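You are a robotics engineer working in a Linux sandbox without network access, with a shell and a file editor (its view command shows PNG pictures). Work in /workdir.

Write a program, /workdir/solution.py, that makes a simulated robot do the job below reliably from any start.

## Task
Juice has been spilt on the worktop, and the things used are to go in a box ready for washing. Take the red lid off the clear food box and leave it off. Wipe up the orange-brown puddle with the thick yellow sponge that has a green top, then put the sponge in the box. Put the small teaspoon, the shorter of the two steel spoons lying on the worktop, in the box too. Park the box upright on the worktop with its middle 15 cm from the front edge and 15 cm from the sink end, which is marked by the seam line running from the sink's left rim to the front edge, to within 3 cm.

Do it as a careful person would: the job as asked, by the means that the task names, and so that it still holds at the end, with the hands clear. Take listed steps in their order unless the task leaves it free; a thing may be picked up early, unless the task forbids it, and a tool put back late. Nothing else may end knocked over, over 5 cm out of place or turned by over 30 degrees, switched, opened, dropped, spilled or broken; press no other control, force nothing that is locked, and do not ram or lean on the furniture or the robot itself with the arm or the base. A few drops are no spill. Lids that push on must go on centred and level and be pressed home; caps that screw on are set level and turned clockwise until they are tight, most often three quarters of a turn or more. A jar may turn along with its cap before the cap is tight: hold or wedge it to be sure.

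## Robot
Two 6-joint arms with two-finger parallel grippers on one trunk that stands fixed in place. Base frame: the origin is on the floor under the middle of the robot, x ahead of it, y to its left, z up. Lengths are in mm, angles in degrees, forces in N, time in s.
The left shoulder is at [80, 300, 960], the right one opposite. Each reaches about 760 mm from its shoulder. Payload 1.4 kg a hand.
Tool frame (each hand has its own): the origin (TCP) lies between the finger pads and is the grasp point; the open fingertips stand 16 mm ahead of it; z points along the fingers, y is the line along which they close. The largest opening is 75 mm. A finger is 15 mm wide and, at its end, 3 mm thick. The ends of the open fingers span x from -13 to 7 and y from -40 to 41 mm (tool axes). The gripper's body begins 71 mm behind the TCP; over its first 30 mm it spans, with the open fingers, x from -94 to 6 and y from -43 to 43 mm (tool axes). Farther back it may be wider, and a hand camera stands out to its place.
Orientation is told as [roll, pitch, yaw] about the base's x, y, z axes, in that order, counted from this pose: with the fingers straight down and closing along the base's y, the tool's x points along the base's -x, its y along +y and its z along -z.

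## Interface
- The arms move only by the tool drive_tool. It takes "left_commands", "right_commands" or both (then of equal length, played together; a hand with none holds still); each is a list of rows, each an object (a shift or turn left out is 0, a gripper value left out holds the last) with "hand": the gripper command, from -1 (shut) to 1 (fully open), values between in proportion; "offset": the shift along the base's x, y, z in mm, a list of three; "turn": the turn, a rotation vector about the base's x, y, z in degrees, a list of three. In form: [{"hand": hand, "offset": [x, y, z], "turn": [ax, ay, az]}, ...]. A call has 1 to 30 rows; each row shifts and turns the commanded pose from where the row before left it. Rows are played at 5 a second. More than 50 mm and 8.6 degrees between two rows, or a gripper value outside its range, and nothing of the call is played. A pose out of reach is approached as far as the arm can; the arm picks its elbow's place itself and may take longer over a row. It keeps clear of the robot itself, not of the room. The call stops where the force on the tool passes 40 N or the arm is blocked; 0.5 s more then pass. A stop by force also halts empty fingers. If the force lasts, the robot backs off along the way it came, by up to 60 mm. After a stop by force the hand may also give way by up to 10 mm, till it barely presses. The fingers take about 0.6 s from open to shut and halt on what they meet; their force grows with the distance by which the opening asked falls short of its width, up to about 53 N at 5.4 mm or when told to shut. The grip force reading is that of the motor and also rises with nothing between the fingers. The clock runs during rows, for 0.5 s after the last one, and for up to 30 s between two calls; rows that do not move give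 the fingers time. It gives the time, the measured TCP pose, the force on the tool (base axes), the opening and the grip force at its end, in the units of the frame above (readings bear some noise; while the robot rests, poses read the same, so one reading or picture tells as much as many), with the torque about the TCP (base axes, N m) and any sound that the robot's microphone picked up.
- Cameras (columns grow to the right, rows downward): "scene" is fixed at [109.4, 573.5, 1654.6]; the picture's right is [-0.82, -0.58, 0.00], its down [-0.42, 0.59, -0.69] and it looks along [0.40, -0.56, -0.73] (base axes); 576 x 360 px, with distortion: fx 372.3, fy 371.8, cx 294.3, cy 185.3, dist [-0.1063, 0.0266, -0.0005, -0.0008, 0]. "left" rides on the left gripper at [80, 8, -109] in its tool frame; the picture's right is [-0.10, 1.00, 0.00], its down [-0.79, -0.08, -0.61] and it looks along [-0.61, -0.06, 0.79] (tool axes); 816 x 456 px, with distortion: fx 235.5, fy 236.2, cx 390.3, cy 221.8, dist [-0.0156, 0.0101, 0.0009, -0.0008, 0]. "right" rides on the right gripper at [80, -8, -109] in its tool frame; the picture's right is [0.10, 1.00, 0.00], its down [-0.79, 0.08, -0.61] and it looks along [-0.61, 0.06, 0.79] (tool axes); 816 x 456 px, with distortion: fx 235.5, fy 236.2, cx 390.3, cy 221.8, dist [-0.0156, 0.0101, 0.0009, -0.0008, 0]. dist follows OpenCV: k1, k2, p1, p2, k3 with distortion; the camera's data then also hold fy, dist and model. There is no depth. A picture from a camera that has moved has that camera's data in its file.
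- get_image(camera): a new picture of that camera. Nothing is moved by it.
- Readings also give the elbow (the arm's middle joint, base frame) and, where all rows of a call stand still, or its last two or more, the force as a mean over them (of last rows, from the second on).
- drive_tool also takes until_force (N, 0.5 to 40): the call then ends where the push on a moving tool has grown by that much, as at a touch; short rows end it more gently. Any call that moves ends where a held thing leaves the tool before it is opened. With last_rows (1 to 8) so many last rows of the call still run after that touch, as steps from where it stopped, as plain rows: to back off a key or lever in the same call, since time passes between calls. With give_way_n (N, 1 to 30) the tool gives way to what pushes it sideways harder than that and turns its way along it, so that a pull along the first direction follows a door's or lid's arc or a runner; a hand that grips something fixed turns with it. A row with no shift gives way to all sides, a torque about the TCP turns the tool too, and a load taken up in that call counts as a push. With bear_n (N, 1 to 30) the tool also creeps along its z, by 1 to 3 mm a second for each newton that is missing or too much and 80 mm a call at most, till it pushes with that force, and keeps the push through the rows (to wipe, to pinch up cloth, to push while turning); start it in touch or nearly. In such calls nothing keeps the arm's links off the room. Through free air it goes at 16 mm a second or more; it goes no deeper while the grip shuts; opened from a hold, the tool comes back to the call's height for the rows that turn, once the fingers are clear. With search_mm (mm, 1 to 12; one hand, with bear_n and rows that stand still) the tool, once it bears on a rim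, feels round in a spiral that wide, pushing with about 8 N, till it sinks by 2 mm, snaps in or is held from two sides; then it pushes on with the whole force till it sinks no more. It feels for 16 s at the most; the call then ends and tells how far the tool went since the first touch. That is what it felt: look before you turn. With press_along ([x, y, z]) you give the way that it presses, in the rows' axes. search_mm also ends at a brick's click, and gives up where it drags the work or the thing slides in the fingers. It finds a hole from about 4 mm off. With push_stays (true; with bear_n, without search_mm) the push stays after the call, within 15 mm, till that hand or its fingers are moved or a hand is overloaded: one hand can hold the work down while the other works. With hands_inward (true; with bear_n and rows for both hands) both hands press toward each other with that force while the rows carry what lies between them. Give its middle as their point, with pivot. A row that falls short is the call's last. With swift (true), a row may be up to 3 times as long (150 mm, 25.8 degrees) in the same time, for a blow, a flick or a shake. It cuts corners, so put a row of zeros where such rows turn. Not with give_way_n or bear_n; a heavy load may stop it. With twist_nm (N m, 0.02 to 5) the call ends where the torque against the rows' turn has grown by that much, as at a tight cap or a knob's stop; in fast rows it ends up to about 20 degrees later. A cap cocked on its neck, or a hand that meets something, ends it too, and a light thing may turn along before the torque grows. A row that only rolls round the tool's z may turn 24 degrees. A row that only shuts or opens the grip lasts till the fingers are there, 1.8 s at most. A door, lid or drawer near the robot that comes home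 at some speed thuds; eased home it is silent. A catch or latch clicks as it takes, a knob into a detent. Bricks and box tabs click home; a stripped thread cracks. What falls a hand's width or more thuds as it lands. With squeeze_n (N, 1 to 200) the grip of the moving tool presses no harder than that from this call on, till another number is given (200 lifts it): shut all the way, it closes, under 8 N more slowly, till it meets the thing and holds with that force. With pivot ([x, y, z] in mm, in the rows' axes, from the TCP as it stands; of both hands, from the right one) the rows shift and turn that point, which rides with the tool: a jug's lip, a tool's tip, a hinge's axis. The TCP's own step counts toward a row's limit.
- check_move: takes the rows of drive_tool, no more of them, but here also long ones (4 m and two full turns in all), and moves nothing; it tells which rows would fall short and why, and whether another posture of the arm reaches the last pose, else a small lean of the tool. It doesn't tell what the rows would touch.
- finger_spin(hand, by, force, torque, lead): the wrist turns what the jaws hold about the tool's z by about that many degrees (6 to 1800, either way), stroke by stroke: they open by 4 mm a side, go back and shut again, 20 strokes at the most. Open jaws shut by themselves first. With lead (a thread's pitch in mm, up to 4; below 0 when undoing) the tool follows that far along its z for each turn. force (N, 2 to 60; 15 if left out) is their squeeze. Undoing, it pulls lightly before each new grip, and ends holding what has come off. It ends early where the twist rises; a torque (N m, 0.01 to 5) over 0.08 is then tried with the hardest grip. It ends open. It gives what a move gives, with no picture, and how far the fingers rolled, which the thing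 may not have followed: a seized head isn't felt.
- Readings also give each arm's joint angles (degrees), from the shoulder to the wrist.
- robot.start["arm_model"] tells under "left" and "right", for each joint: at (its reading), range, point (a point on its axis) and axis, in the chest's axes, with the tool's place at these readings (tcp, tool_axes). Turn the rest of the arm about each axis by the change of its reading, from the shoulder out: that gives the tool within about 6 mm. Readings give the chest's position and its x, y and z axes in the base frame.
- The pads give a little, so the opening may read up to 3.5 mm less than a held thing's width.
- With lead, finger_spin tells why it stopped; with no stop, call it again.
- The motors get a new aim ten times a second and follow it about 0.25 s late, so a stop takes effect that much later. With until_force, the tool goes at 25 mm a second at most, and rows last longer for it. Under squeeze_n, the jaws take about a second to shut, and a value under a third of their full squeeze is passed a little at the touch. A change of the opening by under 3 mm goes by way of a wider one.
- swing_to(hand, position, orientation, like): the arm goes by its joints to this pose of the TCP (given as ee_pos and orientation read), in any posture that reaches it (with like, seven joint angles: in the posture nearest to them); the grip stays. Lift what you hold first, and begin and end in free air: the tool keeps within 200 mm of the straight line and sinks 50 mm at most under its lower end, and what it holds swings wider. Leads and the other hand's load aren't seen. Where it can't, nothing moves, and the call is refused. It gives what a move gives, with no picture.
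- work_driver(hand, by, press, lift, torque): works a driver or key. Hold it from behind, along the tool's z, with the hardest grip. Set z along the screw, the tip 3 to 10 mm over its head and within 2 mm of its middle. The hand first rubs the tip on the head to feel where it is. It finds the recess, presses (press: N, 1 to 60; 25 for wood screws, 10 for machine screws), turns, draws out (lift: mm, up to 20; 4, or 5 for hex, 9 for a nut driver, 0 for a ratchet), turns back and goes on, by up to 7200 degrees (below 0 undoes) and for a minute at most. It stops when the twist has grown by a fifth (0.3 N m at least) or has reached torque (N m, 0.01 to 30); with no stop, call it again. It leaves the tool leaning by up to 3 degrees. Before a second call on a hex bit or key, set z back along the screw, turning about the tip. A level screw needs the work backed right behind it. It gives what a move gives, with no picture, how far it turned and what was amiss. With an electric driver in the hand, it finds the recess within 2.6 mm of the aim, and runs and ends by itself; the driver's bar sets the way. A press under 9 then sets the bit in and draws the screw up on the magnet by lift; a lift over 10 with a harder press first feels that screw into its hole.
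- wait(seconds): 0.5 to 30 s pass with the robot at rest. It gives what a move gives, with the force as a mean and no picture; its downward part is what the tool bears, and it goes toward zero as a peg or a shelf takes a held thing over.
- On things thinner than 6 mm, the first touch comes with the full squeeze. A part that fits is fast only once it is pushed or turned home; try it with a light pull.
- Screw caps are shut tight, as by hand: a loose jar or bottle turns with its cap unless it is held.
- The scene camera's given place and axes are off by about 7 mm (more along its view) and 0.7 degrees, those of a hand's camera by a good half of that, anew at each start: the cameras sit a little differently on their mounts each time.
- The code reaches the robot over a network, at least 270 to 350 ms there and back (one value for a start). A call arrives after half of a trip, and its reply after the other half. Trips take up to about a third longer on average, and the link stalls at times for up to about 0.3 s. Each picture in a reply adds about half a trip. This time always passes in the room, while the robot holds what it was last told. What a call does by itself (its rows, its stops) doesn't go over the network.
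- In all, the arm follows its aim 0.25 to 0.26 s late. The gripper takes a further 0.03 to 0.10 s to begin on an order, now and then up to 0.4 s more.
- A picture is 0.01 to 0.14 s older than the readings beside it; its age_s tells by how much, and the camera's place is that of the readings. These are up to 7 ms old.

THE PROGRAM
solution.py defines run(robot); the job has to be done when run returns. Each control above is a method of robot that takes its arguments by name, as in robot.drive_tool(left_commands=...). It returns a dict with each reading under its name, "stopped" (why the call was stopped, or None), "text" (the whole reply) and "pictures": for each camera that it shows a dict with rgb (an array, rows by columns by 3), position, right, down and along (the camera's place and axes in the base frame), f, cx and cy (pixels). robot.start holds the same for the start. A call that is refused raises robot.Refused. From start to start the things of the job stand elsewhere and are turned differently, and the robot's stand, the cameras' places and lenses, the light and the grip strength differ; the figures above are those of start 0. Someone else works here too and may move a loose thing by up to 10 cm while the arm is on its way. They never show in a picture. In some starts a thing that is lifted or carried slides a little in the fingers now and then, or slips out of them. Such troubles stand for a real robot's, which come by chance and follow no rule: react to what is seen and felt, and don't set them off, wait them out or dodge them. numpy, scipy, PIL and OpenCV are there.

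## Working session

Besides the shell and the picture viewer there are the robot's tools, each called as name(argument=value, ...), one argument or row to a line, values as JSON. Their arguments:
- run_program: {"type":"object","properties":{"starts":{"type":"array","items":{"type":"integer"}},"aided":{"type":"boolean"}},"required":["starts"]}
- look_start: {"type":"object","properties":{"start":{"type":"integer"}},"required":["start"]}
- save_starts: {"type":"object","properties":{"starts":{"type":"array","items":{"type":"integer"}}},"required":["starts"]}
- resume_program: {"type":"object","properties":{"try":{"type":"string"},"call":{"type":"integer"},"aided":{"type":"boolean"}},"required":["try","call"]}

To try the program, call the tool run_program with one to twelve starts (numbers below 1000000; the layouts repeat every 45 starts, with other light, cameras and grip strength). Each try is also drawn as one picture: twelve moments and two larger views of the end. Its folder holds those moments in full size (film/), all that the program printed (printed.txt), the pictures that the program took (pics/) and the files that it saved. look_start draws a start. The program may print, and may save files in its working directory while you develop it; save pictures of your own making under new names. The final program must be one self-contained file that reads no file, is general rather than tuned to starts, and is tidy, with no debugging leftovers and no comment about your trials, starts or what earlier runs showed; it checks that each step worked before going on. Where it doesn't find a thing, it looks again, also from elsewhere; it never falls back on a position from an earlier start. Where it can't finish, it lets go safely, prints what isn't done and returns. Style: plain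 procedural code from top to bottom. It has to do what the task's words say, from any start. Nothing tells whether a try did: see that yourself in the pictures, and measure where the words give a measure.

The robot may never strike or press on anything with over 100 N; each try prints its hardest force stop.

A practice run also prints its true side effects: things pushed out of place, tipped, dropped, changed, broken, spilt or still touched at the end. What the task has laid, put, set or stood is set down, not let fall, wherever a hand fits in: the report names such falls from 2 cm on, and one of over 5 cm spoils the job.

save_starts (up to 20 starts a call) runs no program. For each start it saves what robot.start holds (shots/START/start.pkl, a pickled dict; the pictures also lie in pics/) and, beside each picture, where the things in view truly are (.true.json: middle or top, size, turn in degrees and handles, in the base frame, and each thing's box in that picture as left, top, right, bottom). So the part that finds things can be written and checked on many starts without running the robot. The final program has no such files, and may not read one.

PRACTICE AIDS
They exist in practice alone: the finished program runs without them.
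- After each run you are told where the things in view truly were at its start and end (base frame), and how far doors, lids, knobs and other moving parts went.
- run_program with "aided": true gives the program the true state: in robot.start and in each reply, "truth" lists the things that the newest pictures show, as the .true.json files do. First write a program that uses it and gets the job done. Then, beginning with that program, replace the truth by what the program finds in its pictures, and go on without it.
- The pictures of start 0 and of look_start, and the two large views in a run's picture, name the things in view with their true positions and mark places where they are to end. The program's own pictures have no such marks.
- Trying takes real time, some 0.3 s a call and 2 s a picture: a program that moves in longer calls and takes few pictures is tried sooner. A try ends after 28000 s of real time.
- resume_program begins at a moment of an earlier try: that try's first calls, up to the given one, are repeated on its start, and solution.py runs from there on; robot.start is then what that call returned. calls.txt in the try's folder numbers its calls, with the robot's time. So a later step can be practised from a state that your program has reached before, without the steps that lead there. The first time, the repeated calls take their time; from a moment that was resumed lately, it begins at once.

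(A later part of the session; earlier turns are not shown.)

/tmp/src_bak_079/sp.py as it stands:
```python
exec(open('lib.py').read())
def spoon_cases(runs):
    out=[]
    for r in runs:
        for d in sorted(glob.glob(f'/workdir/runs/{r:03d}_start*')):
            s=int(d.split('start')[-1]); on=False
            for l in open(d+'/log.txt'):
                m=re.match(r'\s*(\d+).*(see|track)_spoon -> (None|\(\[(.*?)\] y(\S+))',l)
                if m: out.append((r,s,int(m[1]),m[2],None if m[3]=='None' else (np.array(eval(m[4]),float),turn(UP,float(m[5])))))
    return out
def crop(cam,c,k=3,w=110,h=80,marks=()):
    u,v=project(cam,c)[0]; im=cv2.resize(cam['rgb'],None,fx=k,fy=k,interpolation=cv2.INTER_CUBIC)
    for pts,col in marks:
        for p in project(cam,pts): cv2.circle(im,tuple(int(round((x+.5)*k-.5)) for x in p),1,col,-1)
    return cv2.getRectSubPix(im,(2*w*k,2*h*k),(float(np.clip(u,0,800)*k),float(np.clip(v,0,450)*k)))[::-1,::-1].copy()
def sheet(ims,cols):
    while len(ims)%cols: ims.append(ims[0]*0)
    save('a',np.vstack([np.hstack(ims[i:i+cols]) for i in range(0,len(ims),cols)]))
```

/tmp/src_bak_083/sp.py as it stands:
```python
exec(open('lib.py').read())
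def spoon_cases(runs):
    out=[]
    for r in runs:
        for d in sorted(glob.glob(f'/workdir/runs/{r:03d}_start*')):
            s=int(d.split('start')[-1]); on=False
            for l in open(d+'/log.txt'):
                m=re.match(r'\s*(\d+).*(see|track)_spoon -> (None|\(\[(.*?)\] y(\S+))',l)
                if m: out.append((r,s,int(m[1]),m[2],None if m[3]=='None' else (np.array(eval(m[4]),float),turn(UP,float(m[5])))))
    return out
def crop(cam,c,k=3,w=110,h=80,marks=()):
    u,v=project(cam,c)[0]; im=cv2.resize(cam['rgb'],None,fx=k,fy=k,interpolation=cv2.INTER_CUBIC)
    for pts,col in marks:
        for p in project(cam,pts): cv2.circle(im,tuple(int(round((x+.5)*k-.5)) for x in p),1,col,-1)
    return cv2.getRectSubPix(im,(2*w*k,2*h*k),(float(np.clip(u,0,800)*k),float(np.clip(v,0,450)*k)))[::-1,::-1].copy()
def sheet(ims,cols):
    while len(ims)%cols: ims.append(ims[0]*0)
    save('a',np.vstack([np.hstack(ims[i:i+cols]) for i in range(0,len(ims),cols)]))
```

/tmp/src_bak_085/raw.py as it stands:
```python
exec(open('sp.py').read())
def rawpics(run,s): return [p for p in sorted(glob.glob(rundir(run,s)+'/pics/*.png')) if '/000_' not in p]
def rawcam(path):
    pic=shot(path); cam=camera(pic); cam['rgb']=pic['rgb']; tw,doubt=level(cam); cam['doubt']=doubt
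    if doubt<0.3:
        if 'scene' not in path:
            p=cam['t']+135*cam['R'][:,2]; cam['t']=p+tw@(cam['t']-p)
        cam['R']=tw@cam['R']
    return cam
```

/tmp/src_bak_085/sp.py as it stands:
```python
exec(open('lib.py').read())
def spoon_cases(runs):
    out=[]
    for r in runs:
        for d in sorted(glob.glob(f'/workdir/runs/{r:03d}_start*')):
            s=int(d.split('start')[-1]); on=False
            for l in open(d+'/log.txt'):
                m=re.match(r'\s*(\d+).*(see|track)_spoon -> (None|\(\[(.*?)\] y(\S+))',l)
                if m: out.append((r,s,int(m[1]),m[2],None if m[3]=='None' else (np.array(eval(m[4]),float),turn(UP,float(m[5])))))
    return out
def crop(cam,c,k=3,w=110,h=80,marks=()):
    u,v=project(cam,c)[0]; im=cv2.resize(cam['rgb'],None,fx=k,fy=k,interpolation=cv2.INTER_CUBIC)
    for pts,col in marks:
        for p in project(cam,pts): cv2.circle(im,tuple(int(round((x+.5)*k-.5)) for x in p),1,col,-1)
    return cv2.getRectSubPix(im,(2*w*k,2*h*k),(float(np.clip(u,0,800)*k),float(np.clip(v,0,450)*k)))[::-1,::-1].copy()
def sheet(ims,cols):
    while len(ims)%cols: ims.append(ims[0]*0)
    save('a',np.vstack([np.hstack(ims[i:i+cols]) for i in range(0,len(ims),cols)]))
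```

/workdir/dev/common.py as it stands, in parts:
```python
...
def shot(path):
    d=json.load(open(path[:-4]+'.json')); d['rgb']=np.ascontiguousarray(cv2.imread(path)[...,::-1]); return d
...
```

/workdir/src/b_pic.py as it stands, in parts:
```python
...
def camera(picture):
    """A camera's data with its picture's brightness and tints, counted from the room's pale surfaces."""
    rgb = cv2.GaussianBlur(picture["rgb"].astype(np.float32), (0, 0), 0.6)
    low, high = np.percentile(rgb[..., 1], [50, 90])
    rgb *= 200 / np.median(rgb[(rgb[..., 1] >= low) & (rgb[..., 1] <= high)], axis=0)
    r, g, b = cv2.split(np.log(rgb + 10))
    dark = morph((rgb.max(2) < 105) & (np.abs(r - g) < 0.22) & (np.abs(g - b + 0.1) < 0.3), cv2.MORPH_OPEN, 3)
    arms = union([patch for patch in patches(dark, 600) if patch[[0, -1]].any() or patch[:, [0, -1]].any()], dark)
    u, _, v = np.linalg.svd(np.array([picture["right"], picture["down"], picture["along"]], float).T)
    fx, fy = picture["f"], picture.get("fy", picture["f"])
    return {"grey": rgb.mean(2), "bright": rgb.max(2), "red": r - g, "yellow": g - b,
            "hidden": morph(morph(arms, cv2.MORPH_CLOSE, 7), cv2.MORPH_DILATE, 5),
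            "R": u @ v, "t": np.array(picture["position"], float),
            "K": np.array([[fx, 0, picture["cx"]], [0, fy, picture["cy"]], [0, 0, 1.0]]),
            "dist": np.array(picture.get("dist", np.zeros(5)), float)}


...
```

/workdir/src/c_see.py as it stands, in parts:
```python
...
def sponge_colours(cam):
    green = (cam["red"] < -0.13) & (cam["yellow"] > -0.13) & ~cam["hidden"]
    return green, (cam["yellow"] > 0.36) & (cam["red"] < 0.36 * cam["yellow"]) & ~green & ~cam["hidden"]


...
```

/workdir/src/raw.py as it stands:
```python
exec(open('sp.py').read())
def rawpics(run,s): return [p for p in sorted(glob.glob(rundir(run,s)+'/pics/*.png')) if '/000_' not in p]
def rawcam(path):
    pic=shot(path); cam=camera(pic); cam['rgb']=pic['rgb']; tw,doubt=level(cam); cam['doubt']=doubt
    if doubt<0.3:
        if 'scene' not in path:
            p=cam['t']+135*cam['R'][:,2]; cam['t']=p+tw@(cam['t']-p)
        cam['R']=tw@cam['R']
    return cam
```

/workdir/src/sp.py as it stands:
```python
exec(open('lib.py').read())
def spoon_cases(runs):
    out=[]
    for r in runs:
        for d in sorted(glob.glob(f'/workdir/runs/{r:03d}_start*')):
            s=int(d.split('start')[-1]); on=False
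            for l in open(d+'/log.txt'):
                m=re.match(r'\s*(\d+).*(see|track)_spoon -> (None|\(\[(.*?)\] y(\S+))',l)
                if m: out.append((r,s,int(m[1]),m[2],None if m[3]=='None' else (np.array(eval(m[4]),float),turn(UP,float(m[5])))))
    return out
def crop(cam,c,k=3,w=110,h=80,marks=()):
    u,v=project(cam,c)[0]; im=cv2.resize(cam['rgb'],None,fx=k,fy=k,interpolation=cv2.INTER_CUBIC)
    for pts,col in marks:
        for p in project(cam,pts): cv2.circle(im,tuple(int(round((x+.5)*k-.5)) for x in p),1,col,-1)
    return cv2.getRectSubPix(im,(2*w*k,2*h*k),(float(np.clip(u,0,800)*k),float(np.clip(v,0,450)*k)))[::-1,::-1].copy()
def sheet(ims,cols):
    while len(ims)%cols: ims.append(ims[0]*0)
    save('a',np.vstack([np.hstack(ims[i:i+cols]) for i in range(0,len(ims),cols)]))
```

View /workdir/v/b.png

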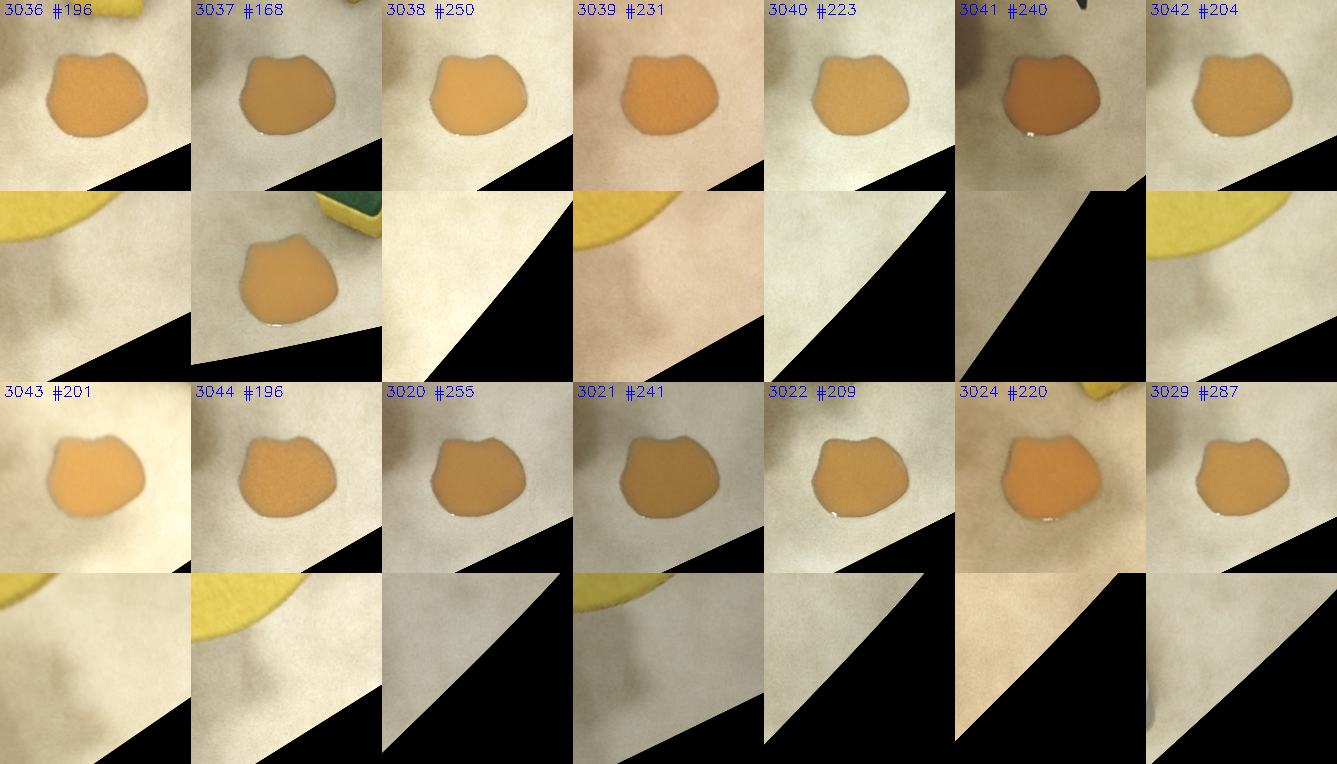

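View /workdir/v/a.png

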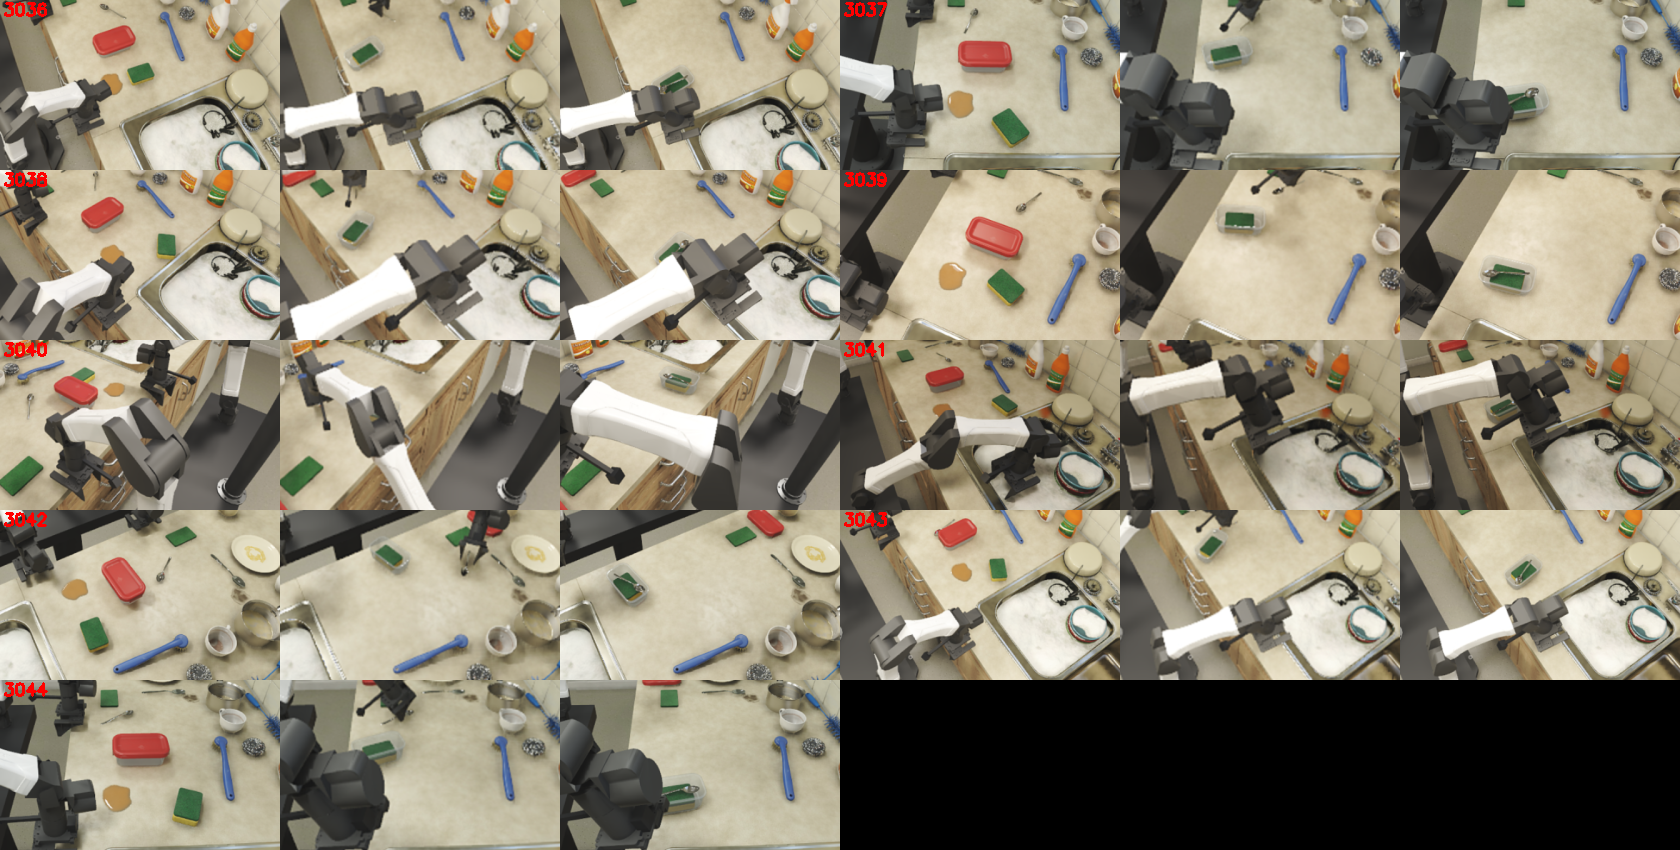

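```bash
cd /workdir/src; cat > t68.py <<'E'
exec(open('raw.py').read())
ims=[]
for r,s in ((88,3037),(88,3038),(88,3040),(88,3041),(86,3020),(86,3022),(87,3024),(87,3029)):
    P=[p for p in rawpics(r,s) if 'right' in p]; held=[]
    for p in P[-26:]:
        pic=shot(p); c=camera(pic); g,y=sponge_colours(c)
        if y[130:190,340:440].mean()>0.5: held.append((p,pic))
    az=[np.degrees(np.arctan2(pic['along'][1],pic['along'][0])) for p,pic in held]
    print(s,[(p.split('/')[-1][:3],int(pic['position'][1])) for p,pic in held])
    k=max(i for i,(p,pic) in enumerate(held[:-2]) if pic['position'][1]<held[-1][1]['position'][1]-110 and held[i-1][1]['position'][1]<held[-1][1]['position'][1]-110 and abs(pic['position'][1]-held[i-1][1]['position'][1])<35)
    p,pic=held[k]
    im=cv2.resize(pic['rgb'][::-1,::-1],None,fx=.5,fy=.5,interpolation=cv2.INTER_AREA); cv2.putText(im,'%d #%s'%(s,p.split('/')[-1][:3]),(3,14),0,.5,(0,0,255),1); ims.append(im)
sheet(ims,4)
E
python3 t68.py
```

```text
3037 [('183', -182), ('186', -202), ('188', -207), ('204', -202), ('206', -208), ('208', -83), ('211', -28), ('213', -26)]
3038 [('203', -228), ('207', -164), ('209', -172), ('224', -165), ('226', -172), ('229', -66), ('231', -6), ('234', 3)]
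3040 []Traceback (most recent call last):
  File "/workdir/src/t68.py", line 10, in <module>
    k=max(i for i,(p,pic) in enumerate(held[:-2]) if pic['position'][1]<held[-1][1]['position'][1]-110 and held[i-1][1]['position'][1]<held[-1][1]['position'][1]-110 and abs(pic['position'][1]-held[i-1][1]['position'][1])<35)
ValueError: max() iterable argument is empty
```

View /workdir/v/a.png

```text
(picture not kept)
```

```bash
cd /workdir/src; cat > t68.py <<'E'
exec(open('raw.py').read())
ims=[]
for r,s in ((88,3037),(88,3038),(88,3040),(88,3041),(86,3020),(86,3022),(87,3024),(87,3029)):
    P=[p for p in rawpics(r,s) if 'right' in p][-30:]; N=[int(p.split('/')[-1][:3]) for p in P]; pics=[shot(p) for p in P]
    held=[camera(pic)['yellow'][110:200,330:450].mean()>0.2 for pic in pics]
    k=max(i for i in range(1,len(P)-1) if held[i] and held[i-1] and held[i+1] and N[i]-N[i-1]>=8 and np.linalg.norm(np.subtract(pics[i+1]['position'],pics[i-1]['position']))<15)
    for j in (k-1,k+1):
        im=cv2.resize(pics[j]['rgb'][::-1,::-1],None,fx=.5,fy=.5,interpolation=cv2.INTER_AREA); cv2.putText(im,'%d #%d'%(s,N[j]),(3,14),0,.5,(0,0,255),1); ims.append(im)
sheet(ims,4)
E
python3 t68.py
```

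```text
(no output)
```

View /workdir/v/a.png

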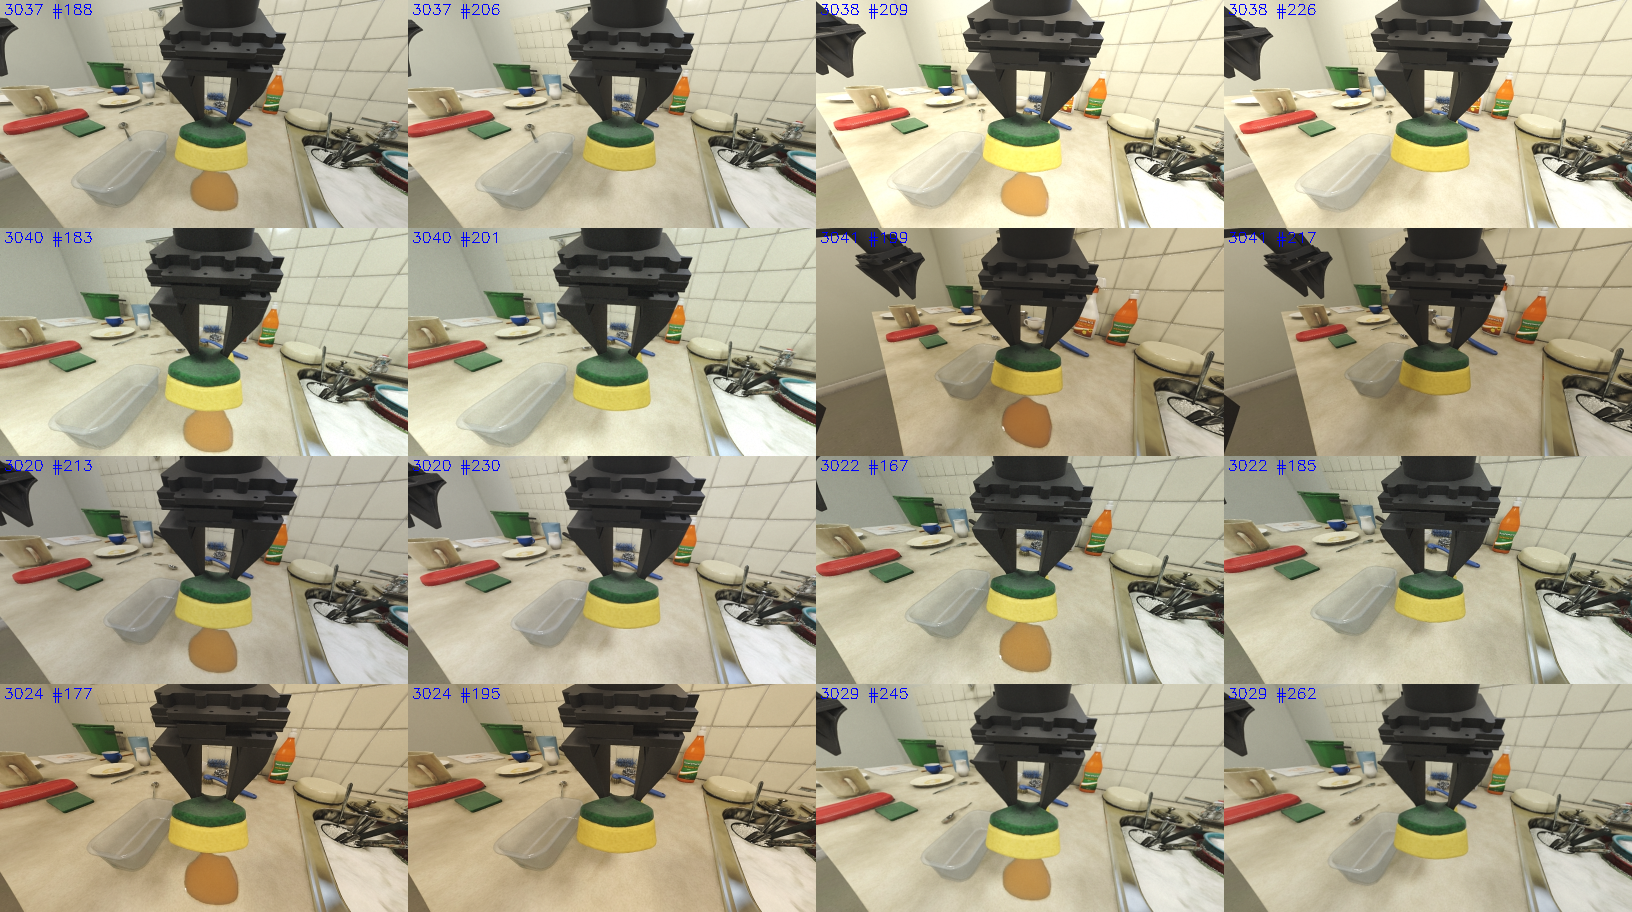

